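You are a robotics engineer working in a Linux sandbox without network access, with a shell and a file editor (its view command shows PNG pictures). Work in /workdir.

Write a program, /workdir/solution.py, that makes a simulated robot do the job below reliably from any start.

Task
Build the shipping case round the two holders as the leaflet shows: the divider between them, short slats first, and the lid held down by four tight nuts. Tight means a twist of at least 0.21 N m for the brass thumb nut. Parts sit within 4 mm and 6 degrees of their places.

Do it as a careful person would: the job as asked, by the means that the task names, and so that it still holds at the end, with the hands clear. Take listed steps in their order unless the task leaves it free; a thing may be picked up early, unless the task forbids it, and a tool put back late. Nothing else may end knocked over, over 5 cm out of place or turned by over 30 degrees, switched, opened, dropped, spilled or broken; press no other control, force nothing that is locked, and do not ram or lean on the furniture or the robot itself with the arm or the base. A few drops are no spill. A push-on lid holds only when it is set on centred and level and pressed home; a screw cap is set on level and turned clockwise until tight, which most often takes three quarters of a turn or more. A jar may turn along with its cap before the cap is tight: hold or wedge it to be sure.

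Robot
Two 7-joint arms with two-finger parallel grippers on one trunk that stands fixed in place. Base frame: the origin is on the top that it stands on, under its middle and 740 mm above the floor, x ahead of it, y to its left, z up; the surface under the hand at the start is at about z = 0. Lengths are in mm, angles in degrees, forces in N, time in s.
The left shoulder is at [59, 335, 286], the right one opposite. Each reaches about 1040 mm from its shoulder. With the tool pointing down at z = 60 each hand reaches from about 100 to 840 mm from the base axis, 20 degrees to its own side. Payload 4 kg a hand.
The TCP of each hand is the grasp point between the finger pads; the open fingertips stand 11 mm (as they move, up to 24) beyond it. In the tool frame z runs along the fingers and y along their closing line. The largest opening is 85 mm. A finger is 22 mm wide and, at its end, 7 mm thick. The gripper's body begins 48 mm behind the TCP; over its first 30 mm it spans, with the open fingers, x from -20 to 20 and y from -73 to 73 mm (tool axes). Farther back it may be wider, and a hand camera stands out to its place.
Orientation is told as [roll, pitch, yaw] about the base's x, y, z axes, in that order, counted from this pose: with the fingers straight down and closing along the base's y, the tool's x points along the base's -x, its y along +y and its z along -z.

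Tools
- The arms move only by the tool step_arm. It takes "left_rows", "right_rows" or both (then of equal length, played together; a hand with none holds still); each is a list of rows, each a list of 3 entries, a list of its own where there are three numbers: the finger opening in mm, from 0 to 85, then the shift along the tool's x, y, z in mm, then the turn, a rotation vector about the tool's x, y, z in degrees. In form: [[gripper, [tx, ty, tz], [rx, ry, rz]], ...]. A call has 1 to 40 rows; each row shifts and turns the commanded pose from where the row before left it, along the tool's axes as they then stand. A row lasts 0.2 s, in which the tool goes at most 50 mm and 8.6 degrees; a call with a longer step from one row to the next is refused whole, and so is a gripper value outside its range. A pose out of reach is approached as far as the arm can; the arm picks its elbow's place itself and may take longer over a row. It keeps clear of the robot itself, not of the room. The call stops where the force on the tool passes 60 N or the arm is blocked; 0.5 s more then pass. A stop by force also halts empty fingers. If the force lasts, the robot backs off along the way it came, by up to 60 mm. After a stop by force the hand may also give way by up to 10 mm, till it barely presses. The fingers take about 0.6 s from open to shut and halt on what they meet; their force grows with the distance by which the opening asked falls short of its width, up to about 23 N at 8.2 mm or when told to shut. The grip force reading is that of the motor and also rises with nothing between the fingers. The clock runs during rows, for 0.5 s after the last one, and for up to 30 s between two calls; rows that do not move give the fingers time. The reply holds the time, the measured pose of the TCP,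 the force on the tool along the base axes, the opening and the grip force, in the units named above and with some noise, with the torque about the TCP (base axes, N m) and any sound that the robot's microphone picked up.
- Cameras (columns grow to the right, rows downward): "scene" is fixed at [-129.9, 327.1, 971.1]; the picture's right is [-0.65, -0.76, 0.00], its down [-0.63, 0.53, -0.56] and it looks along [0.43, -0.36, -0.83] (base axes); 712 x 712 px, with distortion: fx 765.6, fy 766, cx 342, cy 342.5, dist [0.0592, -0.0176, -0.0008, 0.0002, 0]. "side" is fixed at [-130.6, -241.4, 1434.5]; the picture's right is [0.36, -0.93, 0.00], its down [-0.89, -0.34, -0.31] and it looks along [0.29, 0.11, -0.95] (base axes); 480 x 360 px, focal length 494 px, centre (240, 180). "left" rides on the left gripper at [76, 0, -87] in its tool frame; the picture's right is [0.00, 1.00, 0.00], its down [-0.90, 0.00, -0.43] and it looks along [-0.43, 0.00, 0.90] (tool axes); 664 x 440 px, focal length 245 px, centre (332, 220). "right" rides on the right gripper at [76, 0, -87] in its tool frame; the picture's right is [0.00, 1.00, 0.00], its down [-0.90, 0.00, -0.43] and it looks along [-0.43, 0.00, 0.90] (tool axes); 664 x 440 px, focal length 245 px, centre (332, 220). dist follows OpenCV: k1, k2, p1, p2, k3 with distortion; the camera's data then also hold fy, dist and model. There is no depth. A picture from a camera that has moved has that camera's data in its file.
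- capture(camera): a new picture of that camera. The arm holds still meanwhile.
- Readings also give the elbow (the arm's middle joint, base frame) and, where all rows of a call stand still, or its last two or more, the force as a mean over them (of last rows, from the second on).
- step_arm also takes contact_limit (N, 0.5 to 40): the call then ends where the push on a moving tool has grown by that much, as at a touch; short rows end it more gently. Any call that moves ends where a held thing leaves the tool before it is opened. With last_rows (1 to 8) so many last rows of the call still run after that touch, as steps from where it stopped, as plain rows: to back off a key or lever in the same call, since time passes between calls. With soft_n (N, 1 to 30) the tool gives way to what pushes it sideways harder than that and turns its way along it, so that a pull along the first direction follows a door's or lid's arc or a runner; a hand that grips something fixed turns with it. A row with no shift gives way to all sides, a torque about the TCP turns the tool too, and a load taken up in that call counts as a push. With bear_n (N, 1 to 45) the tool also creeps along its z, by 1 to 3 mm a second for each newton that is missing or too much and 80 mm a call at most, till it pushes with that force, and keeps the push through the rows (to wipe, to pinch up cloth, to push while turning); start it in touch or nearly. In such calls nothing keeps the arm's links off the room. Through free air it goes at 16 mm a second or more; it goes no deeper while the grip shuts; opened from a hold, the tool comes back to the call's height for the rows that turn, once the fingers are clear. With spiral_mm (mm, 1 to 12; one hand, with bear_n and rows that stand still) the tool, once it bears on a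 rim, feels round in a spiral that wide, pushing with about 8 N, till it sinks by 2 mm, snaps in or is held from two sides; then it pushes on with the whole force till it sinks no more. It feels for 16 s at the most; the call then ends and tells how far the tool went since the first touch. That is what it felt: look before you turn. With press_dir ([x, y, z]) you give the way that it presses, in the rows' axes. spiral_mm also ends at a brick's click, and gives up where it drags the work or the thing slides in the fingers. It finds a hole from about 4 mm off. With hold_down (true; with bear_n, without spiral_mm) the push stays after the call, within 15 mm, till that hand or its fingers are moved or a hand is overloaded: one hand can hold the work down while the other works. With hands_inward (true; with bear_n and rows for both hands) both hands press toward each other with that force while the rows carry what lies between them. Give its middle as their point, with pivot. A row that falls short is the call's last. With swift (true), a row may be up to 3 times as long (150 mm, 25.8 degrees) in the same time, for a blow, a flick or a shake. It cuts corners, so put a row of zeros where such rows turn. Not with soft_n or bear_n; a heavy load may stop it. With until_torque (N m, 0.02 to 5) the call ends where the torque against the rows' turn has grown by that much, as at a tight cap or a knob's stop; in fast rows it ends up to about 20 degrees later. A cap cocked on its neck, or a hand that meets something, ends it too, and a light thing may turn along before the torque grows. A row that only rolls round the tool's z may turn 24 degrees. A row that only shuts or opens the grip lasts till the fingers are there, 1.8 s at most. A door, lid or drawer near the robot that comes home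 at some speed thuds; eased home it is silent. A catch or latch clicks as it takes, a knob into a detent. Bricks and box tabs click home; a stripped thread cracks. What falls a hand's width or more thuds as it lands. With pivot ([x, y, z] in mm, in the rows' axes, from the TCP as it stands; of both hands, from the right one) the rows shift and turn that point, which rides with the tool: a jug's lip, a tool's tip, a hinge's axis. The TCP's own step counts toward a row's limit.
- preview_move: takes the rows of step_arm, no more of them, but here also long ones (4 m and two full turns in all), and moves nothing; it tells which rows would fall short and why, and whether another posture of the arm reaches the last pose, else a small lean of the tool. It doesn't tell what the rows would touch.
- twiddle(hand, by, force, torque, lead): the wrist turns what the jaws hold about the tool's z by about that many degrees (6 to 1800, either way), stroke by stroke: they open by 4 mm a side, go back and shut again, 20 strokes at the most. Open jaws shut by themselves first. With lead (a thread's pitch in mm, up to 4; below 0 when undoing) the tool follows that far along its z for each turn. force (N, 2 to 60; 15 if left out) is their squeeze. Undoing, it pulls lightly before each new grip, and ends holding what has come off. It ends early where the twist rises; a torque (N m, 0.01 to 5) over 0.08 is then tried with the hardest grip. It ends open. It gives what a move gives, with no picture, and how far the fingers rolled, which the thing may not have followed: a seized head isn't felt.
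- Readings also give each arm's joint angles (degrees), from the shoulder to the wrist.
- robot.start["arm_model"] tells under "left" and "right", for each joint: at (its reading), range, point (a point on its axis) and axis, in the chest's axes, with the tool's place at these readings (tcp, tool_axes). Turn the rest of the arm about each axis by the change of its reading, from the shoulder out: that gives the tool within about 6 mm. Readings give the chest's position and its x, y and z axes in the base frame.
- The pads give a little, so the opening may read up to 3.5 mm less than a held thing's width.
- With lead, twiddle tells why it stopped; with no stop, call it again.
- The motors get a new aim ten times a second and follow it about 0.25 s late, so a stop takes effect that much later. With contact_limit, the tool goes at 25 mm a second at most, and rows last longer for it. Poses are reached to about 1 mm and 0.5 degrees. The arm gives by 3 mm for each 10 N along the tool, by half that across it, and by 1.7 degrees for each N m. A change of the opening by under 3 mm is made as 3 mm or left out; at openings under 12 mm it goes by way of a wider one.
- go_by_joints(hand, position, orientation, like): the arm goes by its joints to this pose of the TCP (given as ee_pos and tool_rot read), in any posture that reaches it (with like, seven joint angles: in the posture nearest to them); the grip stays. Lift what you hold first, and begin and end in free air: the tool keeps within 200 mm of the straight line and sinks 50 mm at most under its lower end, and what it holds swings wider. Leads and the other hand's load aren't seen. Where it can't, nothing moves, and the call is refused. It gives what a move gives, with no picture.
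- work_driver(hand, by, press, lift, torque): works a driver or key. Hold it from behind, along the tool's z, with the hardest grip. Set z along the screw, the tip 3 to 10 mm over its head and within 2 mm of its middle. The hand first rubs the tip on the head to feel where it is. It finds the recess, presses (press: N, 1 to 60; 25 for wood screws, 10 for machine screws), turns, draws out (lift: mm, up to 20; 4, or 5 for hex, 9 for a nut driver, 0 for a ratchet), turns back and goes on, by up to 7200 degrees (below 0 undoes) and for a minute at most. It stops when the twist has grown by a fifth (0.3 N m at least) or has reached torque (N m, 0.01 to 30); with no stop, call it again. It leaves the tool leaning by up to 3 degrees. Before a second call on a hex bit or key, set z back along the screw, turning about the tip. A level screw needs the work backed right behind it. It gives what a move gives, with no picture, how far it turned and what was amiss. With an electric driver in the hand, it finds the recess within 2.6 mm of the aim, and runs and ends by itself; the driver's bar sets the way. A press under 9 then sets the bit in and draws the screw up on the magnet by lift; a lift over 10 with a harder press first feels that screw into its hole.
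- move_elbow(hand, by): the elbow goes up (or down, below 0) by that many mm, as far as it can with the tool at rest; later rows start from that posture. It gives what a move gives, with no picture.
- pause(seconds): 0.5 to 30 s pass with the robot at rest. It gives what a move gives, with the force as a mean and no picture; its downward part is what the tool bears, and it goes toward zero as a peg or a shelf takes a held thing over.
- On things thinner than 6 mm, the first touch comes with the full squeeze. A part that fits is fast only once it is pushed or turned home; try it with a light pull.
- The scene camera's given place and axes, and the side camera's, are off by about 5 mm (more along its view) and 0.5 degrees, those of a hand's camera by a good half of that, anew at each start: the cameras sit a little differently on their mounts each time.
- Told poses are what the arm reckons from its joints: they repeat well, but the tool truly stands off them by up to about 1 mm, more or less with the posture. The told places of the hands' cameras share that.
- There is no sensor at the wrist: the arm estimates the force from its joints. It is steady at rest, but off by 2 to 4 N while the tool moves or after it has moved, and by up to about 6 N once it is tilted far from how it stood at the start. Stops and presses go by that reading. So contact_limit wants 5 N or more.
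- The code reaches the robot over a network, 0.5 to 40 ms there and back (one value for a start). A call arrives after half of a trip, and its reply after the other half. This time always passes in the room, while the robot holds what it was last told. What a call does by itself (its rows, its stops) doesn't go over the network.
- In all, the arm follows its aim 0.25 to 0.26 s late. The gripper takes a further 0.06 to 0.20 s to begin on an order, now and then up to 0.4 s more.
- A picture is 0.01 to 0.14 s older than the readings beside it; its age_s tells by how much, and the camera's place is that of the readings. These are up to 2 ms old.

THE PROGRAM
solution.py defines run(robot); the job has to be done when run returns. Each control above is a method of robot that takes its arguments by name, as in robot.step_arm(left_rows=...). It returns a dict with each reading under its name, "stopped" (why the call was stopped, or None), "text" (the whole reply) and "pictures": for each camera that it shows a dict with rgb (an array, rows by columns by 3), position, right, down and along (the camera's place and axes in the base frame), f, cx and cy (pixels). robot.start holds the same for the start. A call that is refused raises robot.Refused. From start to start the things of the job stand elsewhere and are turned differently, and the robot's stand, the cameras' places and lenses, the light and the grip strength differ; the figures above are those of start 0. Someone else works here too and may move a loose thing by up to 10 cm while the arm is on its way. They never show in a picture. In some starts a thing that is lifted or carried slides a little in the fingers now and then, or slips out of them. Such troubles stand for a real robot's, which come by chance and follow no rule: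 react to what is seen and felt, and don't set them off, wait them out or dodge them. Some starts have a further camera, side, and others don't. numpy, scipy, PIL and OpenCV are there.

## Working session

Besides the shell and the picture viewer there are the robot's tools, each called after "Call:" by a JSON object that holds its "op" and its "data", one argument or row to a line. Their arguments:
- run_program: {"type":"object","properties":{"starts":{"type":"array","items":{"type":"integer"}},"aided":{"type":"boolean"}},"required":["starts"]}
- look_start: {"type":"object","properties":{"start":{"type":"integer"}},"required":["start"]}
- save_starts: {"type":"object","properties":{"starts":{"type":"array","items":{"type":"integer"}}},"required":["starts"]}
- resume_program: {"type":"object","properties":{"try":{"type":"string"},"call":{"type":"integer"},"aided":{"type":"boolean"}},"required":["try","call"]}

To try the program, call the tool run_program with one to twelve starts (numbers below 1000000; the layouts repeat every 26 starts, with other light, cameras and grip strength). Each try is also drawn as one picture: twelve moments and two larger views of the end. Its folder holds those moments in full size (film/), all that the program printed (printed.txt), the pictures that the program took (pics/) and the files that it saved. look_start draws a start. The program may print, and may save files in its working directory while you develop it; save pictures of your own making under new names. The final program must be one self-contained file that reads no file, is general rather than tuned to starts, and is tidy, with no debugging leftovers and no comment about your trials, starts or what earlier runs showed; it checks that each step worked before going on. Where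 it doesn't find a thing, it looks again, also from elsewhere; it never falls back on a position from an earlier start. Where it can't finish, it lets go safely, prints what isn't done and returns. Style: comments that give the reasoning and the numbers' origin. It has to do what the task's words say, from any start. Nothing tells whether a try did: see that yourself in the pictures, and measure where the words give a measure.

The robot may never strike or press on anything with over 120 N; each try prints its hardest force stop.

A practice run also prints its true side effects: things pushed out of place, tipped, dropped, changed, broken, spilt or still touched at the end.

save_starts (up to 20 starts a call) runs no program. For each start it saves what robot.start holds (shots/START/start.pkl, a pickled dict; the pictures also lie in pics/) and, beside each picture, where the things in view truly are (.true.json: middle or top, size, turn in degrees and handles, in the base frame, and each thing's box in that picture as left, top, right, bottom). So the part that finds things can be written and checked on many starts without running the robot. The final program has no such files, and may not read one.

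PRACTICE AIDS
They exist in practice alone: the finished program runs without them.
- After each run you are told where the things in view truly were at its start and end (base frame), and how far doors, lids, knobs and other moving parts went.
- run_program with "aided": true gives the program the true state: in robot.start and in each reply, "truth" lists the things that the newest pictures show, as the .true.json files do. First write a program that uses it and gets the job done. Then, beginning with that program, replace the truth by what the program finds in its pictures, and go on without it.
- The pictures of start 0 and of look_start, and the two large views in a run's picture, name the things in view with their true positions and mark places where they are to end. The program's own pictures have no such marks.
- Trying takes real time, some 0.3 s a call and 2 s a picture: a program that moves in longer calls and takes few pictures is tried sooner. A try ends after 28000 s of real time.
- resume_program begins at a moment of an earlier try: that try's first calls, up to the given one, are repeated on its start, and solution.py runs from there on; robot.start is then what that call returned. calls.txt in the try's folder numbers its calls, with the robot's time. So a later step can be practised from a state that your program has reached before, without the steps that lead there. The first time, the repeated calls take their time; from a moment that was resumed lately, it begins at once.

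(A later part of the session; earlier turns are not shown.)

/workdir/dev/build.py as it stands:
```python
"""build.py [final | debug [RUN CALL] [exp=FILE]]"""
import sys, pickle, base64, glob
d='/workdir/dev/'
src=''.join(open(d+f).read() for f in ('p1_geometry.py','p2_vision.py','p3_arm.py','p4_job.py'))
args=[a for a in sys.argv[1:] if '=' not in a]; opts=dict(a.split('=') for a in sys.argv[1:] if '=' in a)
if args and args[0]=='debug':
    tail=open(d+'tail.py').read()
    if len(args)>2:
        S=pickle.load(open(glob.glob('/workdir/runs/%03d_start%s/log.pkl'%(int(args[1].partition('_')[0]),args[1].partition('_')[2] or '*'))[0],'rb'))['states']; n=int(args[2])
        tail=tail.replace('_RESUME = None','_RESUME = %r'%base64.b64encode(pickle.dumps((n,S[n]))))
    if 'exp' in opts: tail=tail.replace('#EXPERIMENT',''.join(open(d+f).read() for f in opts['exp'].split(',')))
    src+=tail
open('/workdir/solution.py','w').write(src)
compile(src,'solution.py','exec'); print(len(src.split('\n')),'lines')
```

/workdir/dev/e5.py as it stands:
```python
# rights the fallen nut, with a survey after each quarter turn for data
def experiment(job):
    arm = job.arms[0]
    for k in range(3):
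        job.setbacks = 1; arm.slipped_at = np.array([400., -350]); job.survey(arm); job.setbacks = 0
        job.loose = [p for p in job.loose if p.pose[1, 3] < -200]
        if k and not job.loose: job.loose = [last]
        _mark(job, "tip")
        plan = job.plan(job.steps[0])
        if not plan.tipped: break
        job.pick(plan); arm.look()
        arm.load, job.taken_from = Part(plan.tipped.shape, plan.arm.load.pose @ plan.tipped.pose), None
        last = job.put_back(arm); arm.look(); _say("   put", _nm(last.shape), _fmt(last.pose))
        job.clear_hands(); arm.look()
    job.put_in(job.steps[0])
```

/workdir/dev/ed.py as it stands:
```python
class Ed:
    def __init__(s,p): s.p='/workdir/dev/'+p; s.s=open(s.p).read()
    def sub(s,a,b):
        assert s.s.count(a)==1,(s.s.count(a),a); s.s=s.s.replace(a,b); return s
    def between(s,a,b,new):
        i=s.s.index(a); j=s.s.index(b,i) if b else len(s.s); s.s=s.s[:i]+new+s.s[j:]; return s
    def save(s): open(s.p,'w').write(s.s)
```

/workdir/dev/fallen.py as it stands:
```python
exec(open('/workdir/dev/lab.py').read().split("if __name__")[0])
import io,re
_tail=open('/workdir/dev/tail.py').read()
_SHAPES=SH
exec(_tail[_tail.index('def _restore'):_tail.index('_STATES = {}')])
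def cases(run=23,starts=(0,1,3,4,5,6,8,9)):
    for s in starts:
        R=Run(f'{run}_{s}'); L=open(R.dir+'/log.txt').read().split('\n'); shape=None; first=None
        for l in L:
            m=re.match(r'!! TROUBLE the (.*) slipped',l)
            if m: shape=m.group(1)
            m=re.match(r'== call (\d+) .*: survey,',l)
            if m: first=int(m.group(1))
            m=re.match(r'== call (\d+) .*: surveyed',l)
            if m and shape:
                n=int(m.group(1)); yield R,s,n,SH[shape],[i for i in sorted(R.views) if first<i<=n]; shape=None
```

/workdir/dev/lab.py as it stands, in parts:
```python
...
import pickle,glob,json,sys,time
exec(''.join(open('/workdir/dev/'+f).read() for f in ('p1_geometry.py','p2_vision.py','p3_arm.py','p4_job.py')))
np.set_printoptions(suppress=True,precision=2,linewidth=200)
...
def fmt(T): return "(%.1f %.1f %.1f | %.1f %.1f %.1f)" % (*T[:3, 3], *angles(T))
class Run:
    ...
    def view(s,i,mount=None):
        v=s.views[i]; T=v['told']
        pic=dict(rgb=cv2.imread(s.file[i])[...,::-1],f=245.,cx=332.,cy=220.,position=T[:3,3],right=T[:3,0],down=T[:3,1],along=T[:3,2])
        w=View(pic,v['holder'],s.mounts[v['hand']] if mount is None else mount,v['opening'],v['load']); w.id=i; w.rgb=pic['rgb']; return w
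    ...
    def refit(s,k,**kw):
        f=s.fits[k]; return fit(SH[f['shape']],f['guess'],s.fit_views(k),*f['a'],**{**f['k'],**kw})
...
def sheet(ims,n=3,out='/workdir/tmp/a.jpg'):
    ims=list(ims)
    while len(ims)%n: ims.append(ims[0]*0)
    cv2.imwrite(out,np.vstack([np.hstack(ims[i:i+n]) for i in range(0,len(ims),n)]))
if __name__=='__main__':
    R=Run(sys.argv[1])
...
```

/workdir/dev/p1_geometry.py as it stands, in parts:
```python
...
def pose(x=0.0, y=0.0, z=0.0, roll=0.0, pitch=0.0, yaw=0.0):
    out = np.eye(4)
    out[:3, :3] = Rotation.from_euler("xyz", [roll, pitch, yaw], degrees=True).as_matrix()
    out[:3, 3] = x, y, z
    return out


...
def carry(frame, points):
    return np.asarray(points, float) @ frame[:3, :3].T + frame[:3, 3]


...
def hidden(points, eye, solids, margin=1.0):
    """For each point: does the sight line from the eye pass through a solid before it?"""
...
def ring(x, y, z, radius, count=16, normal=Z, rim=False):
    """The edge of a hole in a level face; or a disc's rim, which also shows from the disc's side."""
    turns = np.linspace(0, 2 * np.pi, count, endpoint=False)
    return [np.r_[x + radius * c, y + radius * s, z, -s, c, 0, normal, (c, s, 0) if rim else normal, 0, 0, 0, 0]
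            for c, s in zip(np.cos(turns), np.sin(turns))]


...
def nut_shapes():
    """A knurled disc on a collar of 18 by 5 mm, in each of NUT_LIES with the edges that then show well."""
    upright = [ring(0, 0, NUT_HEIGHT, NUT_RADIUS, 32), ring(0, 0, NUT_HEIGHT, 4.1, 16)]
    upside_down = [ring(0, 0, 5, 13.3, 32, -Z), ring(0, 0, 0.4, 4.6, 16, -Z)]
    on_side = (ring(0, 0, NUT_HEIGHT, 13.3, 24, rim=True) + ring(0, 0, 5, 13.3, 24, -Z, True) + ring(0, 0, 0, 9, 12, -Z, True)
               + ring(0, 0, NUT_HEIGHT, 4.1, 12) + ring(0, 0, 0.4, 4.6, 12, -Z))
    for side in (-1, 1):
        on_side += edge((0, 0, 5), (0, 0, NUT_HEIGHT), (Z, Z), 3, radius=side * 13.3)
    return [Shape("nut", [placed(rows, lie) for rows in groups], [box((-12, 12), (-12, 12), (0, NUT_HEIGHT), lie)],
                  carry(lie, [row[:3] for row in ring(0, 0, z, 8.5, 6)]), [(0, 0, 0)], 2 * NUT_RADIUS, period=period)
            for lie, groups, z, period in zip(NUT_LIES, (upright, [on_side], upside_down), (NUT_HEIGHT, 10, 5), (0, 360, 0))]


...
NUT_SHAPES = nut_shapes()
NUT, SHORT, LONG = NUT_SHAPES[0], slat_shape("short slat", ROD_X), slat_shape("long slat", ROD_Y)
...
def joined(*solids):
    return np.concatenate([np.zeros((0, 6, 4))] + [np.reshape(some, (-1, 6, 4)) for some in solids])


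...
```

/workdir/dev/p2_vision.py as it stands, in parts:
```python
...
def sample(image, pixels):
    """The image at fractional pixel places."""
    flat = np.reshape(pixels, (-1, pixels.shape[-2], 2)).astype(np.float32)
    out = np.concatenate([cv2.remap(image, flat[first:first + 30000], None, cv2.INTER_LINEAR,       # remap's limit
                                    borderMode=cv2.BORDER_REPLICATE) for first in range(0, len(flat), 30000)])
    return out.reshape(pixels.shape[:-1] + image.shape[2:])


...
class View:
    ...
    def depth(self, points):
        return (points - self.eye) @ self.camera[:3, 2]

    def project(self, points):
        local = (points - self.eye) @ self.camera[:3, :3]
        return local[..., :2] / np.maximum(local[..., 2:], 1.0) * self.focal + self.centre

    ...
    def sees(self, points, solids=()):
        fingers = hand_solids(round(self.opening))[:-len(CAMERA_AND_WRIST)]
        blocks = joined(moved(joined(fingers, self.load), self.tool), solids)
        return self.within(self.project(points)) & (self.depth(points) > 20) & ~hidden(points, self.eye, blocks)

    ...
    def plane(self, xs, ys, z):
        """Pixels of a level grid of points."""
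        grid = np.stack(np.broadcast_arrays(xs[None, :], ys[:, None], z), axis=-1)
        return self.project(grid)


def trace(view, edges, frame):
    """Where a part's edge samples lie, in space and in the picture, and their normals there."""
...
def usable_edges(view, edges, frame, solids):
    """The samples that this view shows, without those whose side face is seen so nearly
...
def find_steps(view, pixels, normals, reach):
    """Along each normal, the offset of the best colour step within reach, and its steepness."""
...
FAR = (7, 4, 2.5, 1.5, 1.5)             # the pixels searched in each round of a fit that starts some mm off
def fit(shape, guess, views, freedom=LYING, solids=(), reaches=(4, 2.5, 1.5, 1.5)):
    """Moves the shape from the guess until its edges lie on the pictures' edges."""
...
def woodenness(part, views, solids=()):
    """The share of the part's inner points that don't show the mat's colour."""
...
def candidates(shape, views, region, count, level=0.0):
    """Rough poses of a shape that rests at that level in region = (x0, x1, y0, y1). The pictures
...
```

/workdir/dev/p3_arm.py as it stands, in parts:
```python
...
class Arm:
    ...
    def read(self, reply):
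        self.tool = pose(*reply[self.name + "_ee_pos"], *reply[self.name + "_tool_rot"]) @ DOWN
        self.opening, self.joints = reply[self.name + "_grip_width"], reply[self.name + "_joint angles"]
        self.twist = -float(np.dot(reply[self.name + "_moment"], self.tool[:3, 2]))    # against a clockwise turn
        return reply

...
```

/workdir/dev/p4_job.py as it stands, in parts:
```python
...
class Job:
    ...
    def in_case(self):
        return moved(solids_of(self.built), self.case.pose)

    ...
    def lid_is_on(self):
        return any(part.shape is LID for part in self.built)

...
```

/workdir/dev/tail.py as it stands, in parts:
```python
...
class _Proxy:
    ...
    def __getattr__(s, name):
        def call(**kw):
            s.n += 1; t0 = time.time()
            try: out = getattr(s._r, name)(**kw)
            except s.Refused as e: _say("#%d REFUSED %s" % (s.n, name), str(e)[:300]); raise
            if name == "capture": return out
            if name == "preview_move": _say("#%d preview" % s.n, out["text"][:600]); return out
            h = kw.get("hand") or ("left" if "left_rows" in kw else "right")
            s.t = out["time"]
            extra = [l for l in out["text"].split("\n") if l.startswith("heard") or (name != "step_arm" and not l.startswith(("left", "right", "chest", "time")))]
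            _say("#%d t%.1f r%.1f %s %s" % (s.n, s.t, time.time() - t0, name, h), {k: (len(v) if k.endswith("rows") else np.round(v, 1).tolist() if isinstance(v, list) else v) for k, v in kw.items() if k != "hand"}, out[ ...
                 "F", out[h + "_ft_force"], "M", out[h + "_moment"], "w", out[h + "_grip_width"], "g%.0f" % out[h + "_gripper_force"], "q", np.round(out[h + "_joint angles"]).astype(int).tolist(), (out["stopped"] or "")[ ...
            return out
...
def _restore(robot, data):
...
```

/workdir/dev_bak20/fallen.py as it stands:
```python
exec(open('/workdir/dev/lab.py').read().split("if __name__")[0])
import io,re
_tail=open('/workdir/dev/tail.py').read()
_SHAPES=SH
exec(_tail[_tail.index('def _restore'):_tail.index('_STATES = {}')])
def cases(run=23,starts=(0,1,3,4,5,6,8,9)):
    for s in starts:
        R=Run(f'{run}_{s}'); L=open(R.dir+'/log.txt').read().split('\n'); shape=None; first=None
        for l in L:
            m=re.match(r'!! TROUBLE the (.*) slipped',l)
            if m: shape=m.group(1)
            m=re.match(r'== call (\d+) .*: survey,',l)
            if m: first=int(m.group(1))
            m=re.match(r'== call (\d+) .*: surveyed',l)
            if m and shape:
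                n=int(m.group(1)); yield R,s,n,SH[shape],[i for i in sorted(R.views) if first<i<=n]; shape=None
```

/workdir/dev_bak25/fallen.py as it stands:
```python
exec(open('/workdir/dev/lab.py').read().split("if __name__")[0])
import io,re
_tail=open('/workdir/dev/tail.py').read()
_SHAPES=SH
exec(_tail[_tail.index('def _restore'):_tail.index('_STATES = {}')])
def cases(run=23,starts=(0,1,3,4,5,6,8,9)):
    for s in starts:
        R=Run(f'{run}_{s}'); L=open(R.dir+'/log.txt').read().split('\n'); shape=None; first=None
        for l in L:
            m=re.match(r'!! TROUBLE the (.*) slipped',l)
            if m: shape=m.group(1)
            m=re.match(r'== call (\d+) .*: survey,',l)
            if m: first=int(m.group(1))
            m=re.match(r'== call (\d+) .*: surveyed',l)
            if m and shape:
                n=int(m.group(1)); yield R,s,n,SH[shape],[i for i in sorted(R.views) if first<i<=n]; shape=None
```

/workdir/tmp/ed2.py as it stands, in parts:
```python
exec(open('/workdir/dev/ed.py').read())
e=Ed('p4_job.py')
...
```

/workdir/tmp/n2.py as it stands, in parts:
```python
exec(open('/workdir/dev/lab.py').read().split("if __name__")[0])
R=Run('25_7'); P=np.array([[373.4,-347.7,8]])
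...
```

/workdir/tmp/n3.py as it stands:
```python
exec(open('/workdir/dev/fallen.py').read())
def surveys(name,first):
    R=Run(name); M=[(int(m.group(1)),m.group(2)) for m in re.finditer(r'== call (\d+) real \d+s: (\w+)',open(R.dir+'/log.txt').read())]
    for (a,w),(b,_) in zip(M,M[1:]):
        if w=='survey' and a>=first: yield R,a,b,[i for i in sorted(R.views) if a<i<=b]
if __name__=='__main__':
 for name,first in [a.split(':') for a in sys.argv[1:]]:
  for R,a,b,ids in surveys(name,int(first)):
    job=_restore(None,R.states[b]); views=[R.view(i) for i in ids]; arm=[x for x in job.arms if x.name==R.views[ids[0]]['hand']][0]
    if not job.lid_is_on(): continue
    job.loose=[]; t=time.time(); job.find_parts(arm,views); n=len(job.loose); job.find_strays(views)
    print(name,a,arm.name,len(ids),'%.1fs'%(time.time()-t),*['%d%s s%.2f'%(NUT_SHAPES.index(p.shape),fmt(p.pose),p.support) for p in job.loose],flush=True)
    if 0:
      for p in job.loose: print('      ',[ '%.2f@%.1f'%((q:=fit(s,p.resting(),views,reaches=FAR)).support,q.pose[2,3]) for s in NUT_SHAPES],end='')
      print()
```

View /workdir/tmp/a.jpg

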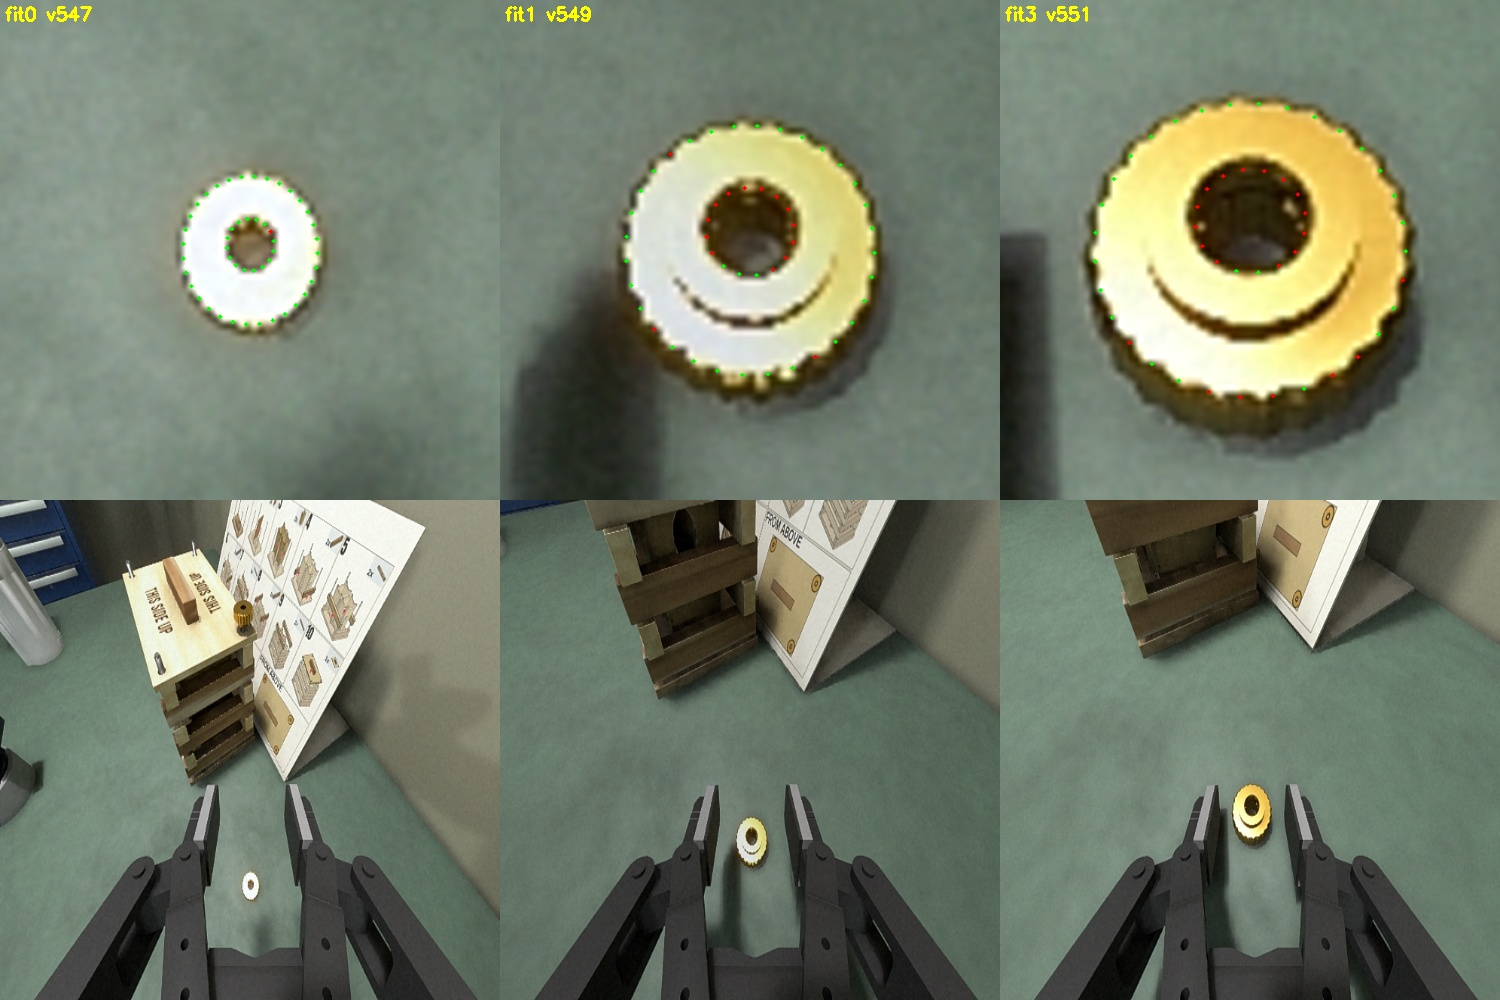

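```bash
cd /workdir && python3 - <<'E'
exec(open('/workdir/dev/ed.py').read())
e=Ed('p1_geometry.py')
e.sub("upside_down = [ring(0, 0, 5, 13.3, 32, -Z), ring(0, 0, 0.4, 4.6, 16, -Z)]","upside_down = ring(0, 0, 5, 13.3, 32, -Z) + ring(0, 0, 0, 5.1, 16, -Z)").sub("ring(0, 0, 0.4, 4.6, 12, -Z)","ring(0, 0, 0, 5.1, 12, -Z)").sub("(upright, [on_side], upside_down)","(upright, [on_side], [upside_down])").save()
exec(open('/workdir/dev/lab.py').read().split("if __name__")[0])
R=Run(26)
for k in range(4): p=R.refit(k); print(fmt(p.pose),p.support)
E
python3 dev/build.py debug 25_7 521 exp=e5.py
```

```text
(373.2 -347.9 -0.1 | -0.0 0.0 0.0) 1.0
(372.9 -347.7 -0.5 | -0.0 0.0 0.0) 1.0
(373.1 -347.8 -0.6 | -0.0 0.0 0.0) 1.0
(373.0 -347.5 -1.2 | -0.0 0.0 0.0) 0.9895833333333334
1864 lines
```

Call:
{"op": "resume_program", "data": {
  "try": "025_start7",
  "call": 521
}}

```text
start 7: the program ran to its end; ended at 1007 s after 129 calls; force stops 0; side effects: none; picture: runs/027_start7/film.png
truly, at the start (base frame, mm): case floor middle [405.0, -60.0, 99.0], turned -90.0 degrees; short slat middle [226.0, -231.0, 14.0], turned 0.0 degrees; short slat middle [199.0, -289.0, 14.0], turned -2.0 degrees; long slat middle [268.0, 132.0, 14.0], turned 3.0 degrees; long slat middle [300.0, 174.0, 14.0], turned 0.0 degrees; short slat middle [214.0, -345.0, 14.0], turned -2.0 degrees; short slat middle [241.0, -400.0, 14.0], turned 3.0 degrees; long slat middle [268.0, 227.0, 14.0], turned -3.0 degrees; long slat middle [288.0, 276.0, 14.0], turned 0.0 degrees; short slat middle [213.0, -447.0, 14.0], turned 6.0 degrees; short slat middle [262.0, -533.0, 14.0], turned -2.0 degrees; long slat middle [280.0, 328.0, 14.0], turned 1.0 degrees; long slat middle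 [237.0, 389.0, 14.0], turned 11.0 degrees; waxed holder middle [404.0, -270.0, 79.0], turned -102.0 degrees; waxed holder middle [516.0, -396.0, 79.0], turned -115.0 degrees; card divider middle [459.0, 204.0, 76.0], turned -94.0 degrees
truly, at the end (base frame, mm): case floor middle [406.0, -61.0, 99.0], turned -90.0 degrees; short slat middle [405.0, 42.0, 26.0], turned -180.0 degrees; short slat middle [404.0, 42.0, 80.0], turned -180.0 degrees; long slat middle [343.0, -62.0, 107.0], turned 90.0 degrees; long slat middle [467.0, -61.0, 161.0], turned 90.0 degrees; short slat middle [406.0, -163.0, 26.0], turned 0.0 degrees; short slat middle [406.0, -164.0, 80.0], turned 0.0 degrees; long slat middle [344.0, -60.0, 161.0], turned 90.0 degrees; long slat middle [467.0, -61.0, 53.0], turned 91.0 degrees; short slat middle [406.0, -164.0, 134.0], turned 0.0 degrees; short slat middle [404.0, 43.0, 134.0], turned 1.0 degrees; long slat middle [343.0, -61.0, 53.0], turned 90.0 degrees; long slat middle [467.0, -61.0, 107.0], turned 90.0 degrees; waxed holder middle [406.0, -107.0, 91.0], turned -89.0 degrees; case lid middle [406.0, -61.0, 190.0], turned -90.0 degrees; brass thumb nut middle [471.0, 293.0, 8.0], turned -91.0 degrees
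end: real 303 s, robot 1007 s, 650 calls, 3 steps left
```

```bash
cd /workdir && grep -v -E "^#.* (right|left) \{'(right|left)_rows': [0-9]+\}.* g0 " runs/027_start7/log.txt | sed -E "s/ M \[[^]]*\]//; s/step_arm //; s/'(left|right)_rows': //; s/'contact_limit': /cl/; s/; the commanded pose.*//; s/ r[0-9.]+ / /; s/ q \[[^]]*\]//" | cut -c1-170 | head -70; python3 - <<'E'
exec(open('/workdir/dev/lab.py').read().split("if __name__")[0])
R=Run(27); ims=[]
for i in sorted(R.views):
    v=R.view(i)
    if v.opening<40 : 
        im=cv2.resize(np.ascontiguousarray(v.rgb[190:350,252:412,::-1]),(320,320),interpolation=cv2.INTER_CUBIC); cv2.putText(im,str(i),(5,20),0,.6,(0,255,255),2); ims.append(im)
sheet(ims[:10],5)
E
```

```text
== call 521 real 0s: survey, 3 steps left, next nut
   case (406.3 -60.4 -0.2 | 0.0 -0.1 0.3) s0.73
   detect nut 2.7s 2(373.3 -347.7 -0.4 | -0.0 -0.0 0.0)s0.91
== call 545 real 50s: tip
   plan 0.6s cost 3.6 right nut2  (373.3 -347.7 -0.4 | -0.0 -0.0 0.0) tool (365.6 -361.0 23.2 | 0.0 60.0 -120.0) w26 o46 
   fit0 nut2  [547] (373.0 -347.4 -0.2 | -0.0 0.0 0.0) moved [-0.2, 0.3, -0.2, -0.0, 0.0, 0.0] s1.00
   fit1 nut2  [549] (372.8 -348.1 -0.6 | -0.0 0.0 -0.0) moved [-0.3, -0.7, -0.6, -0.0, 0.0, -0.0] s1.00
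   fit2 nut2  [547, 549] (372.9 -347.7 -1.0 | -0.0 0.0 -0.0) moved [0.2, 0.5, -1.0, -0.0, 0.0, -0.0] s0.98
#550 t825.0 right {10, cl8} [365.2, -360.7, 23.8] [0.2, 59.8, -120.0] F [1.6, -0.7, -1.7] w 46.5 g0  
   fit3 nut2  [551, 549] (372.9 -347.8 -0.7 | -0.0 0.0 -0.0) moved [-0.1, -0.2, -0.7, -0.0, 0.0, 0.0] s0.90
#552 t826.8 right {1} [365.3, -360.8, 23.7] [0.3, 59.8, -120.0] F [1.5, -0.9, -1.9] w 26.3 g36  
#553 t828.7 right {7} [365.0, -360.3, 241.0] [0.1, 59.8, -120.0] F [-0.1, -0.8, -5.0] w 26.3 g36  
#555 t836.8 right {35} [416.2, -515.4, 245.0] [-0.2, -30.3, 44.8] F [0.6, 0.6, -2.5] w 26.3 g36  
#556 t845.3 right {40, cl8} [416.5, -514.4, 48.6] [-0.1, -30.3, 44.9] F [0.3, -0.8, -1.6] w 26.3 g36  
#557 t847.3 right {5, cl8} [416.7, -514.5, 30.0] [-0.1, -30.3, 45.0] F [-0.6, -0.8, -2.0] w 26.0 g35 stopped in row 5 (right hand): the force on the tool changed by as mu
   put nut1 (430.0 -500.0 0.0 | 0.0 0.0 45.0)
== call 561 real 102s: survey, 3 steps left, next nut
   case (406.0 -60.2 -0.3 | 0.1 -0.1 0.4) s0.74
   detect nut 3.8s
   detect nut 1.1s
== call 586 real 158s: tip
   plan 0.0s cost 5.2 right nut1  (430.0 -500.0 0.0 | 0.0 0.0 45.0) tool (439.6 -490.4 28.3 | 0.0 -30.0 -135.0) w26 o46 
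   fit4 nut1  [588] (431.1 -502.6 0.2 | 0.0 -0.0 44.5) moved [-1.0, -2.7, 0.2, 0.0, -0.0, -0.5] s0.69
   fit5 nut1  [590] (430.1 -503.3 -0.3 | -0.0 0.0 45.6) moved [-1.3, 0.2, -0.3, -0.0, 0.0, 1.2] s0.79
   fit6 nut1  [588, 590] (431.2 -502.4 0.6 | -0.0 -0.0 44.9) moved [1.4, -0.1, 0.6, -0.0, -0.0, -0.8] s0.72
#591 t913.6 right {10, cl8} [440.5, -492.7, 29.4] [-0.2, -29.8, -135.3] F [0.5, 1.8, 0.5] w 46.5 g0  
   fit7 nut1  [592, 590] (429.8 -503.6 -0.6 | -0.0 -0.0 45.2) moved [-1.8, 0.1, -0.6, -0.0, -0.0, 0.3] s0.58
#593 t914.4 right {1, cl8} [439.8, -494.0, 26.9] [-0.2, -29.9, -134.8] F [0.9, 0.8, -0.5] w 46.5 g0  
#594 t915.6 right {1} [439.7, -494.1, 27.6] [-0.2, -29.8, -134.8] F [0.6, 0.9, -0.2] w 25.5 g35  
#595 t917.7 right {7} [438.9, -493.2, 246.0] [-0.1, -29.8, -134.8] F [0.6, 1.2, -0.7] w 25.5 g36  
#597 t921.3 right {13} [418.7, -511.1, 240.6] [0.7, 60.1, -134.2] F [-0.2, -2.1, -3.5] w 25.5 g36  
#598 t929.9 right {40, cl8} [420.1, -510.2, 43.9] [-0.7, 60.1, -135.7] F [0.6, -1.6, -4.1] w 25.5 g36  
#599 t931.4 right {5, cl8} [419.9, -510.1, 23.4] [-0.6, 60.3, -135.6] F [-2.5, -1.3, 2.4] w 25.5 g36  
   put nut (430.0 -500.0 0.0 | 0.0 0.0 45.0)
== call 603 real 204s: survey, 3 steps left, next nut
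   case (406.4 -60.3 0.0 | 0.0 -0.2 0.4) s0.75
   detect nut 2.7s (431.6 -499.0 -0.0 | -0.0 -0.0 -0.0)s0.82
   detect nut 0.7s
== call 627 real 251s: tip
   plan 0.8s cost 1.1 right nut  (431.6 -499.0 -0.0 | -0.0 -0.0 -0.0) tool (431.6 -499.0 26.5 | 0.0 0.0 160.0) w26 o46 
== call 627 real 252s: put_in, 3 steps left, next nut
   plan 0.7s cost 1.1 right nut  (431.6 -499.0 -0.0 | -0.0 -0.0 -0.0) tool (431.6 -499.0 26.5 | 0.0 0.0 160.0) w26 o46 
   fit8 nut  [629] (431.1 -498.4 0.1 | 0.0 0.0 -0.0) moved [-0.5, 0.6, 0.1, 0.0, 0.0, 0.0] s1.00
   fit9 nut  [631] (430.6 -498.5 0.1 | -0.0 -0.0 -0.0) moved [-0.5, -0.1, 0.1, -0.0, -0.0, -0.0] s1.00
   fit10 nut  [629, 631] (431.0 -498.6 0.5 | -0.0 -0.0 -0.0) moved [0.4, -0.1, 0.5, -0.0, -0.0, 0.0] s1.00
#632 t990.3 right {10, cl8} [430.8, -499.1, 27.9] [-0.2, -0.1, 159.9] F [1.7, -0.8, -1.2] w 45.9 g0  
   fit11 nut  [633, 631] (430.6 -498.6 0.1 | -0.0 -0.0 -0.0) moved [-0.3, 0.0, 0.1, -0.0, -0.0, -0.0] s0.93
#634 t991.1 right {1, cl8} [430.9, -499.1, 27.0] [0.3, 0.1, 160.0] F [1.4, -0.4, -1.6] w 45.9 g0  
#635 t992.8 right {1} [430.4, -499.0, 26.2] [0.3, 0.1, 160.0] F [0.6, -1.2, -1.2] w 28.0 g36  
#636 t994.9 right {7} [430.7, -499.5, 243.6] [0.3, 0.1, 160.0] F [-0.1, -0.5, -3.2] w 28.0 g36  
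== call 636 real 271s: insert, 3 steps left, next nut
   fit12 nut hand [637] (-0.2 -0.1 26.0 | -180.0 -0.1 -20.0) moved [-0.2, 0.2, 0.1, -0.0, 0.0, -0.0] s0.96
   fit13 nut hand [637] (-0.2 -0.1 26.0 | -180.0 -0.2 -20.0) moved [-0.2, 0.2, 0.2, 0.0, 0.1, -0.0] s0.96
#638 t998.5 right {14} [342.8, -63.9, 258.6] [-0.5, 0.1, 160.4] F [-0.2, 0.6, -1.1] w 28.0 g36  
#640 t999.7 right {3} [344.7, -13.7, 256.7] [0.1, 0.1, 160.4] F [0.1, -0.2, -2.1] w 28.0 g36  
   fit16 case  [639, 641] (405.7 -60.8 -0.3 | -0.1 -0.0 0.2) moved [-0.3, -0.4, -0.3, -0.1, -0.0, -0.1] s0.70
   fit17 case  [641] (405.8 -60.1 0.0 | -0.1 -0.1 0.4) moved [0.0, 0.7, 0.3, 0.0, -0.0, 0.1] s0.83
#642 t1001.3 right {5} [344.1, -164.5, 244.0] [0.1, 0.3, 160.3] F [1.4, 0.0, -2.6] w 28.0 g36  
   fit18 nut hand [643] (-0.0 -0.4 25.6 | -180.0 -0.1 -20.0) moved [0.2, 0.3, 0.4, 0.0, 0.0, -0.0] s0.85
   fit19 nut hand [643] (1.1 -0.3 24.2 | -180.0 -0.3 -20.0) moved [1.2, -0.2, 1.8, 0.0, 0.2, 0.0] s0.92
   fit22 case  [639, 641, 643] (405.9 -60.7 -0.2 | -0.1 -0.1 0.2) moved [0.2, -0.1, -0.2, -0.1, -0.1, 0.0] s0.72
   fit23 case  [643] (405.8 -60.7 -0.2 | -0.1 -0.1 0.3) moved [-0.0, 0.0, -0.0, -0.0, -0.0, 0.0] s0.75
#644 t1002.8 right {4, cl8} [344.2, -164.1, 233.4] [0.1, 0.3, 160.4] F [0.6, -0.7, -1.8] w 28.0 g36  
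#645 t1003.5 right {1, cl8} [343.7, -164.0, 229.6] [0.1, 0.3, 160.4] F [-0.4, -0.8, -2.4] w 28.0 g36  
   misfit 0.08 [204.2]
#646 t1005.2 right {5, cl8} [343.6, -163.4, 214.9] [0.1, 0.2, 160.0] F [-0.2, 1.2, 1.2] w 28.0 g36 stopped in row 5 (right hand): the force on the tool changed by as much
   fit24 nut hand [647] (-0.0 -0.4 25.3 | -179.9 -0.2 -20.0) moved [0.0, 0.0, 0.3, 0.0, 0.0, 0.0] s0.91
   fit25 nut hand [647] (0.9 -0.4 24.0 | -180.0 -0.8 -20.0) moved [0.9, -0.3, 1.6, -0.0, 0.7, 0.0] s0.87
   misfit 0.70 [189.8]
   fit28 nut  [650] (344.5 -164.1 190.3 | -0.0 0.0 0.2) moved [0.5, -0.3, 0.5, 0.0, 0.1, 0.0] s0.88
```

View /workdir/tmp/a.jpg

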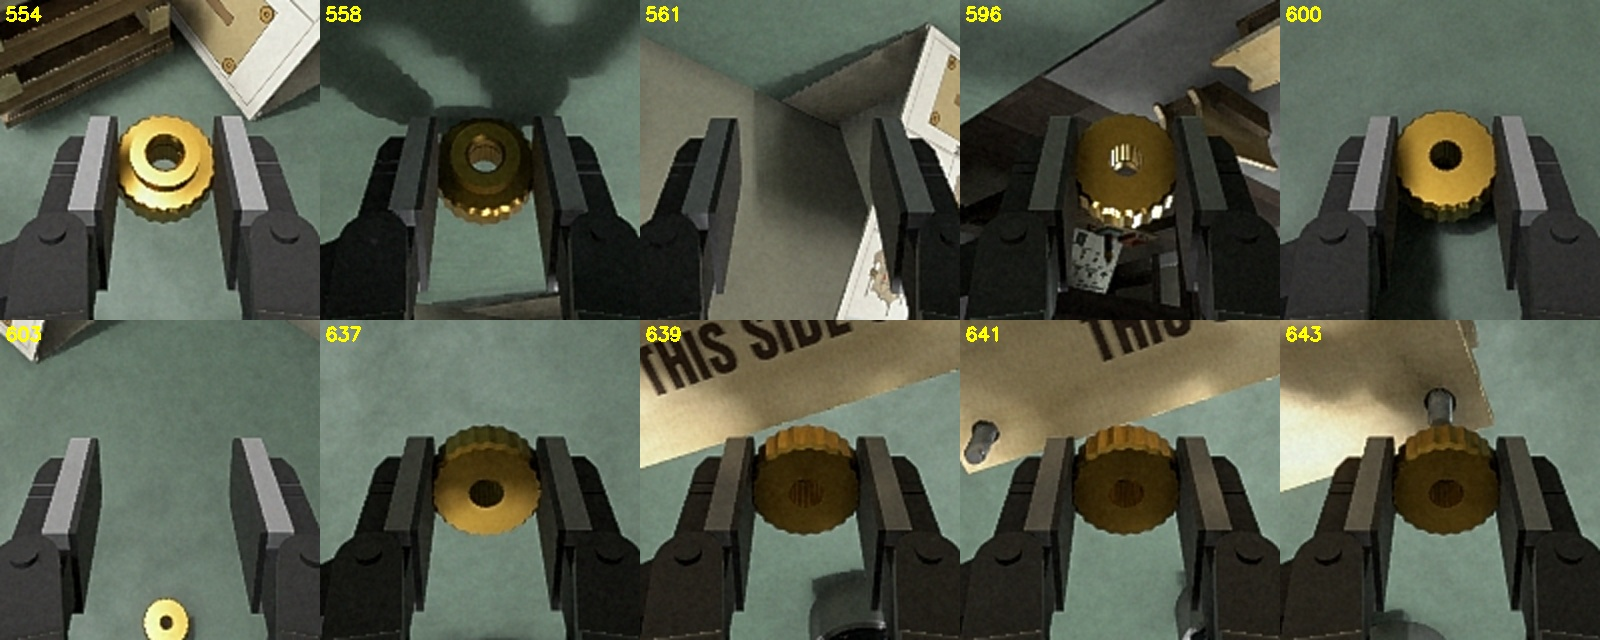

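```bash
cd /workdir && cat > tmp/n5.py <<'E'
exec(open('/workdir/dev/fallen.py').read())
R=Run(27); S=NUT_SHAPES[1]; V=[R.view(i) for i in sorted(R.views) if 561<i<=592]; P=pose(430.5,-503,0,yaw=45)
p=fit(S,P,V,reaches=FAR); print(fmt(p.pose),p.support,woodenness(p,V))
V=[v for v in V if v.sees(P[None,:3,3])[0]]
def ov(v):
    rows=usable_edges(v,S.edges,p.pose,()); _,px,n=trace(v,rows,p.pose); off,st=find_steps(v,px,n,1.5)
    c=v.project(carry(p.pose,[(0,0,13)]))[0]; z=7*v.depth(P[None,:3,3])[0]/245
    M=np.array([[z,0,150-z*c[0]],[0,z,150-z*c[1]]]); im=cv2.warpAffine(np.ascontiguousarray(v.rgb[...,::-1]),M,(300,300),flags=cv2.INTER_CUBIC)
    for q,o,t in zip(px,off,st): cv2.circle(im,tuple(int(a*16) for a in M@np.r_[q,1]),24,(0,255,0) if t>5 and abs(o)<.7 else (0,0,255) if t>5 else (255,0,0),-1,cv2.LINE_AA,4)
    cv2.putText(im,str(v.id),(5,20),0,.6,(0,255,255),2); return im
sheet(map(ov,V),5)
W=[R.view(i) for i in sorted(R.views) if 561<i<=586]
for g in candidates(S,W,(110,660,-690,50),8): q=fit(S,g,W); print(fmt(g),fmt(q.pose),'%.2f'%q.support)
E
python3 tmp/n5.py
```

```text
(431.2 -502.5 0.4 | -0.0 -0.1 44.9) 0.5460614152202937 1.0
(582.0 -286.0 0.0 | 0.0 0.0 75.2) (580.6 -285.4 0.7 | -0.0 0.0 75.9) 0.27
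(568.0 -282.0 0.0 | 0.0 0.0 75.2) (566.8 -281.3 2.8 | -0.0 0.0 77.0) 0.23
(520.0 -174.0 0.0 | 0.0 0.0 169.3) (520.1 -177.0 0.4 | 0.0 0.0 158.1) 0.32
(520.0 -140.0 0.0 | 0.0 0.0 0.0) (520.5 -140.6 -0.0 | 0.0 0.0 1.5) 0.28
(492.0 -226.0 0.0 | 0.0 0.0 -171.9) (492.5 -225.7 -0.4 | -0.0 -0.0 179.9) 0.28
(636.0 -300.0 0.0 | 0.0 0.0 75.2) (633.7 -299.4 0.8 | -0.0 0.0 81.1) 0.24
(532.0 6.0 0.0 | 0.0 0.0 169.3) (534.4 7.0 -1.3 | 0.0 -0.0 173.7) 0.24
(628.0 -298.0 0.0 | 0.0 0.0 75.2) (624.8 -296.9 0.4 | -0.0 0.0 72.3) 0.24
```

View /workdir/tmp/a.jpg

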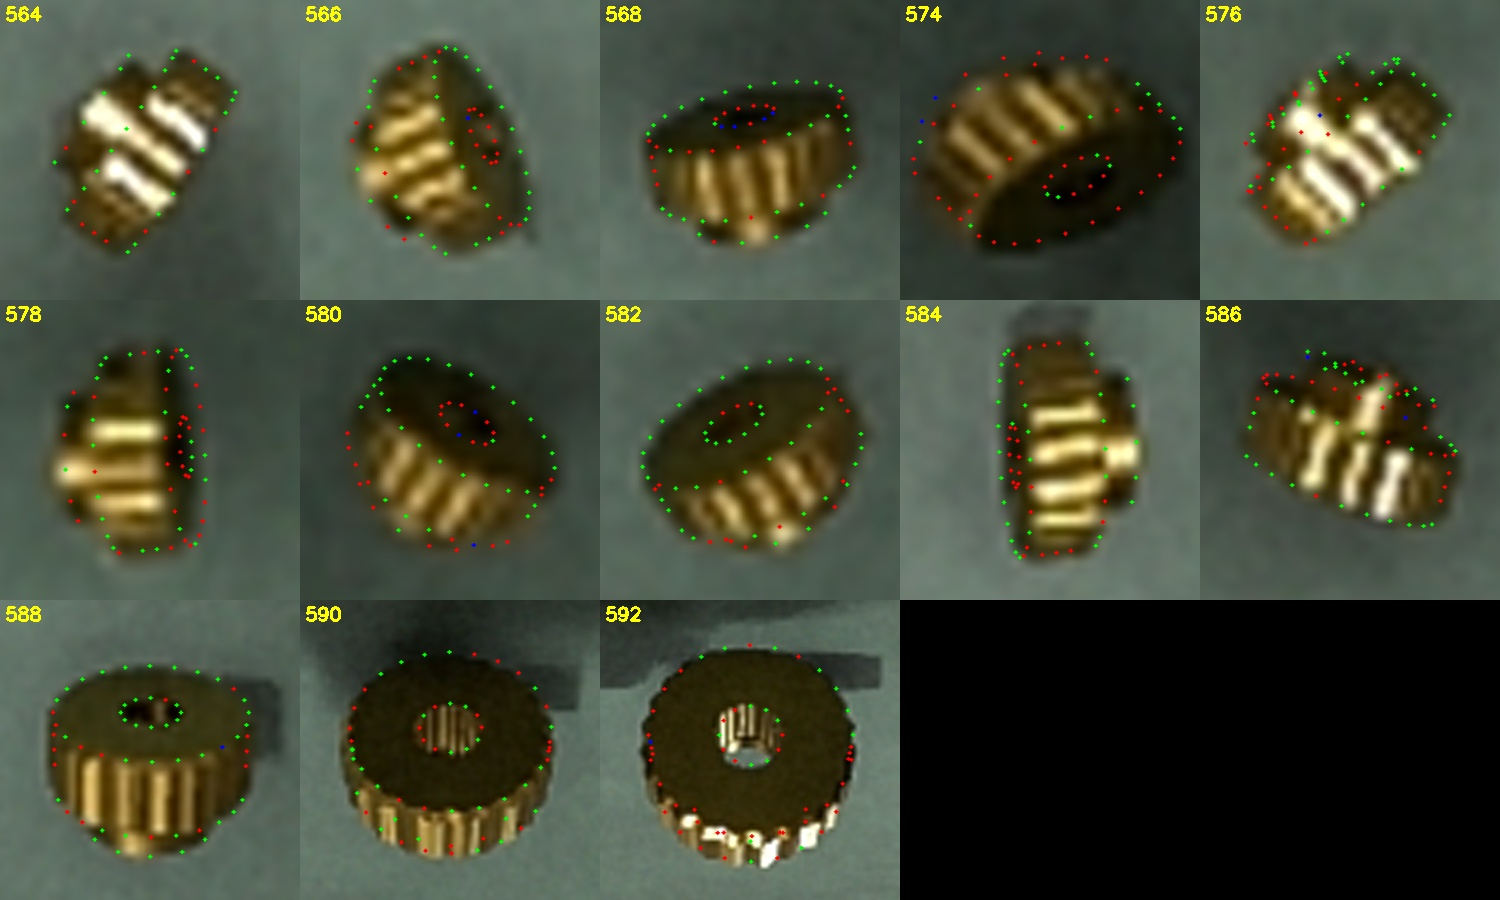

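```bash
cd /workdir && cat > tmp/n6.py <<'E'
import sys; sys.argv=['']; __name__='x'
exec(open('/workdir/tmp/n3.py').read())
def spots(views,region,z,solids):
    xs,ys=(np.arange(a-24,b+25,2.0) for a,b in (region[:2],region[2:]))
    radius=2*np.hypot(*np.mgrid[-11:12,-11:12]); core,around=radius<9,(radius>18)&(radius<23)
    tot,n=0,0
    for v in views:
        px=v.plane(xs,ys,z); red,_,blue=np.moveaxis(sample(v.image,px),2,0); seen=sample(v.free,px)
        grid=np.stack(np.broadcast_arrays(xs[None,:],ys[:,None],z),axis=-1)
        seen=seen*~hidden(grid.reshape(-1,3),v.eye,solids).reshape(seen.shape)
        tot,n=tot+(red-blue)/(red+blue+20)*seen,n+seen
    b=(tot/np.maximum(n,1e-3)).astype(np.float32)
    sc=(cv2.filter2D(b,-1,core/core.sum())-ndimage.percentile_filter(b,70,footprint=around))*(n>1.5)
    sc=sc[12:-12,12:-12]; j,i=np.nonzero((sc==ndimage.maximum_filter(sc,11))&(sc>0.03)); o=np.argsort(-sc[j,i])[:5]
    return ['(%.0f %.0f %.2f n%d)'%(xs[i[k]+12],ys[j[k]+12],sc[j[k],i[k]],n[j[k]+12,i[k]+12]) for k in o]
for name,first,mx in (('27_7',0,9),('25_7',449,3),('25_22',544,4),('25_2',0,2),('25_17',0,2),('25_19',0,2),('25_20',0,2),('25_23',0,2),('25_24',0,2)):
  c=0
  for R,a,b,ids in surveys(name,first):
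    job=_restore(None,R.states[b]); arm=[x for x in job.arms if x.name==R.views[ids[0]]['hand']][0]
    if not job.lid_is_on() or c>=mx: continue
    c+=1; views=[R.view(i) for i in ids]; x,y,_=job.case.pose[:3,3]; t=time.time()
    sol=joined(job.in_case(),job.fixed)
    print(name,a,arm.name,*spots(views,(110,660,*sorted((y-110*arm.side,690*arm.side))),10,sol),'%.1fs'%(time.time()-t),'| known',[p.pose[:2,3].round().tolist() for p in job.loose if p.pose[1,3]*arm.side>0])
    print('       lid',*spots(views,(x-77,x+77,y-118,y+118),192,joined()),[carry(job.case.pose,p.pose[:3,3])[:2].round().tolist() for p in job.built if p.shape is NUT])
E
python3 tmp/n6.py
```

```text
27_7 521 right (374 -346 0.32 n12) (336 24 0.17 n2) (336 -16 0.16 n2) (408 -178 0.15 n10) (466 -178 0.15 n8) 7.3s | known [[373.0, -348.0]]
       lid (479 -164 0.15 n5) (405 -108 0.12 n7) (403 -12 0.10 n3) (483 26 0.06 n2) (383 54 0.06 n2) [[469.0, -163.0]]
27_7 561 right (430 -506 0.40 n10) (336 -14 0.16 n2) (460 -124 0.16 n2) (406 -178 0.15 n10) (466 -178 0.15 n8) 7.2s | known [[430.0, -500.0]]
       lid (479 -164 0.14 n5) (405 -110 0.12 n7) (403 -12 0.10 n3) (481 24 0.06 n2) (381 54 0.06 n2) [[469.0, -163.0]]
27_7 603 right (432 -500 0.48 n10) (336 24 0.17 n2) (334 0 0.16 n2) (336 -28 0.16 n2) (408 -178 0.15 n10) 6.3s | known [[432.0, -499.0]]
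       lid (479 -164 0.15 n5) (405 -110 0.12 n7) (407 -8 0.11 n3) (381 54 0.07 n2) (481 22 0.07 n2) [[468.0, -163.0]]
25_7 449 left (500 342 0.39 n5) (470 292 0.28 n5) (344 54 0.18 n5) (432 56 0.16 n4) (382 56 0.16 n5) 4.8s | known [[471.0, 292.0], [497.0, 340.0]]
       lid (405 -10 0.22 n2) (401 -46 0.04 n2) (483 50 0.03 n2) (361 -20 0.03 n2) (439 -44 0.03 n2) []
25_7 474 right (374 -462 0.38 n11) (374 -348 0.32 n12) (336 26 0.17 n2) (336 -22 0.16 n2) (462 -178 0.15 n8) 6.2s | known [[374.0, -461.0], [373.0, -348.0]]
       lid (403 -110 0.12 n6) (405 -10 0.09 n2) (383 54 0.06 n2) (481 28 0.05 n3) (343 34 0.05 n2) []
25_7 526 right (374 -346 0.28 n6) (408 -178 0.15 n4) (466 -178 0.15 n4) (378 -178 0.15 n4) (446 -178 0.14 n4) 3.2s | known [[374.0, -348.0]]
       lid (477 -162 0.17 n2) (403 -12 0.11 n2) (405 -110 0.11 n3) (483 26 0.07 n2) (383 54 0.06 n2) [[468.0, -163.0]]
25_22 544 left (572 298 0.42 n7) (472 500 0.42 n10) (408 156 0.17 n8) (478 -38 0.17 n2) (432 156 0.16 n8) 6.7s | known [[571.0, 299.0]]
       lid (472 -76 0.37 n2) (346 -58 0.33 n1) (408 90 0.11 n3) (404 -8 0.08 n2) (350 148 0.06 n3) [[467.0, -63.0], [343.0, -63.0]]
25_22 568 right (388 -686 0.19 n3) (362 -634 0.12 n4) (470 -78 0.12 n4) (404 -632 0.12 n2) (344 -78 0.11 n5) 4.0s | known []
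       lid (475 -56 0.27 n2) (341 -54 0.22 n2) (405 -10 0.09 n2) (439 38 0.04 n2) (401 22 0.03 n2) [[468.0, -63.0], [344.0, -63.0]]
25_22 604 left (472 500 0.39 n10) (456 100 0.17 n2) (480 -44 0.17 n1) (470 156 0.16 n6) (346 158 0.16 n8) 6.6s | known [[474.0, 501.0]]
       lid (474 144 0.27 n3) (406 94 0.17 n4) (404 -8 0.10 n2) (458 -46 0.06 n2) (482 16 0.06 n2) [[467.0, -63.0], [343.0, -63.0], [467.0, 143.0]]
25_22 633 left (474 498 0.48 n4) (432 158 0.16 n4) (402 158 0.16 n4) (416 158 0.16 n4) (346 156 0.15 n4) 4.1s | known []
       lid (472 -72 0.36 n2) (346 -58 0.34 n2) (478 140 0.17 n2) (406 90 0.11 n3) (404 -8 0.09 n2) [[467.0, -63.0], [343.0, -63.0], [467.0, 143.0]]
25_2 537 right (448 -382 0.33 n6) (382 -390 0.22 n6) (468 -26 0.14 n4) (340 -26 0.13 n5) (442 -26 0.11 n4) 5.0s | known [[382.0, -387.0], [446.0, -380.0]]
       lid (404 40 0.13 n2) (442 86 0.03 n2) []
25_2 549 left (524 499 0.47 n5) (528 369 0.46 n5) (432 209 0.19 n3) (460 211 0.18 n3) (346 209 0.17 n3) 3.7s | known [[526.0, 368.0], [523.0, 497.0]]
       lid (400 45 0.08 n2) (402 141 0.08 n2) (482 153 0.04 n2) (394 189 0.04 n3) (344 175 0.04 n3) []
25_17 448 right (424 -236 0.25 n6) (400 -634 0.15 n2) (388 -634 0.15 n3) (392 -292 0.14 n6) (338 -40 0.11 n5) 4.8s | known [[390.0, -298.0], [421.0, -232.0]]
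       lid (401 30 0.06 n2) (401 62 0.04 n2) (437 74 0.03 n2) []
25_17 460 left (576 485 0.48 n5) (494 425 0.46 n5) (432 193 0.16 n4) (406 193 0.15 n4) (462 193 0.15 n4) 3.7s | known [[493.0, 425.0], [575.0, 485.0]]
       lid (402 125 0.09 n3) (400 27 0.07 n2) (344 159 0.04 n3) []
25_19 420 right (550 -356 0.46 n5) (398 -636 0.16 n2) (408 -402 0.15 n5) (468 -26 0.15 n4) (340 -28 0.14 n5) 4.7s | known [[407.0, -401.0], [548.0, -355.0]]
       lid (403 39 0.13 n2) (481 17 0.05 n2) (441 89 0.05 n2) (361 39 0.05 n2) (443 49 0.04 n2) []
25_19 432 left (592 451 0.49 n5) (558 375 0.49 n5) (438 209 0.17 n3) (346 207 0.16 n3) (378 209 0.16 n3) 3.6s | known [[558.0, 375.0], [590.0, 451.0]]
       lid (402 137 0.09 n2) (402 43 0.09 n2) (342 -7 0.04 n2) (394 189 0.04 n3) (350 197 0.04 n3) []
25_20 430 right (352 -590 0.29 n4) (412 -572 0.19 n4) (444 -208 0.14 n3) (406 -208 0.13 n3) (370 -206 0.13 n3) 3.6s | known [[412.0, -568.0], [354.0, -586.0]]
       lid (451 28 0.13 n2) (397 -42 0.08 n2) (395 -138 0.06 n2) (339 -12 0.04 n2) (325 22 0.04 n2) []
25_20 443 left (592 199 0.50 n3) (514 317 0.46 n5) (342 29 0.20 n5) (462 27 0.14 n4) (418 27 0.13 n4) 4.8s | known [[592.0, 201.0], [512.0, 316.0]]
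       lid (401 -37 0.20 n2) (339 -3 0.03 n2) []
25_23 426 right (386 -632 0.21 n3) (494 -10 0.16 n2) (360 -582 0.14 n4) (340 -30 0.13 n5) (412 -264 0.13 n6) 4.7s | known [[409.0, -262.0], [390.0, -335.0]]
       lid (405 36 0.22 n2) (443 86 0.10 n2) (439 46 0.09 n2) (481 20 0.08 n2) (367 34 0.07 n2) []
25_23 438 left (584 398 0.48 n5) (474 510 0.46 n4) (492 180 0.20 n2) (494 166 0.19 n2) (346 206 0.17 n3) 3.7s | known [[583.0, 398.0], [473.0, 509.0]]
       lid (404 136 0.13 n2) (404 40 0.13 n2) (444 136 0.06 n2) (442 58 0.06 n2) (482 64 0.06 n2) []
25_24 394 right (358 -500 0.25 n5) (364 -442 0.21 n6) (466 -192 0.12 n3) (404 -194 0.11 n4) (342 -196 0.10 n3) 3.5s | known [[360.0, -499.0], [364.0, -443.0]]
       lid (394 -33 0.09 n2) (398 -127 0.08 n3) (420 33 0.05 n2) (334 -3 0.04 n2) (384 13 0.03 n2) []
25_24 407 left (530 134 0.49 n5) (530 208 0.48 n4) (340 38 0.16 n5) (444 40 0.16 n4) (386 40 0.16 n5) 4.5s | known [[529.0, 208.0], [529.0, 136.0]]
       lid (399 -26 0.22 n2) (337 40 0.06 n2) (361 -38 0.05 n2) (397 -58 0.03 n2) []
```

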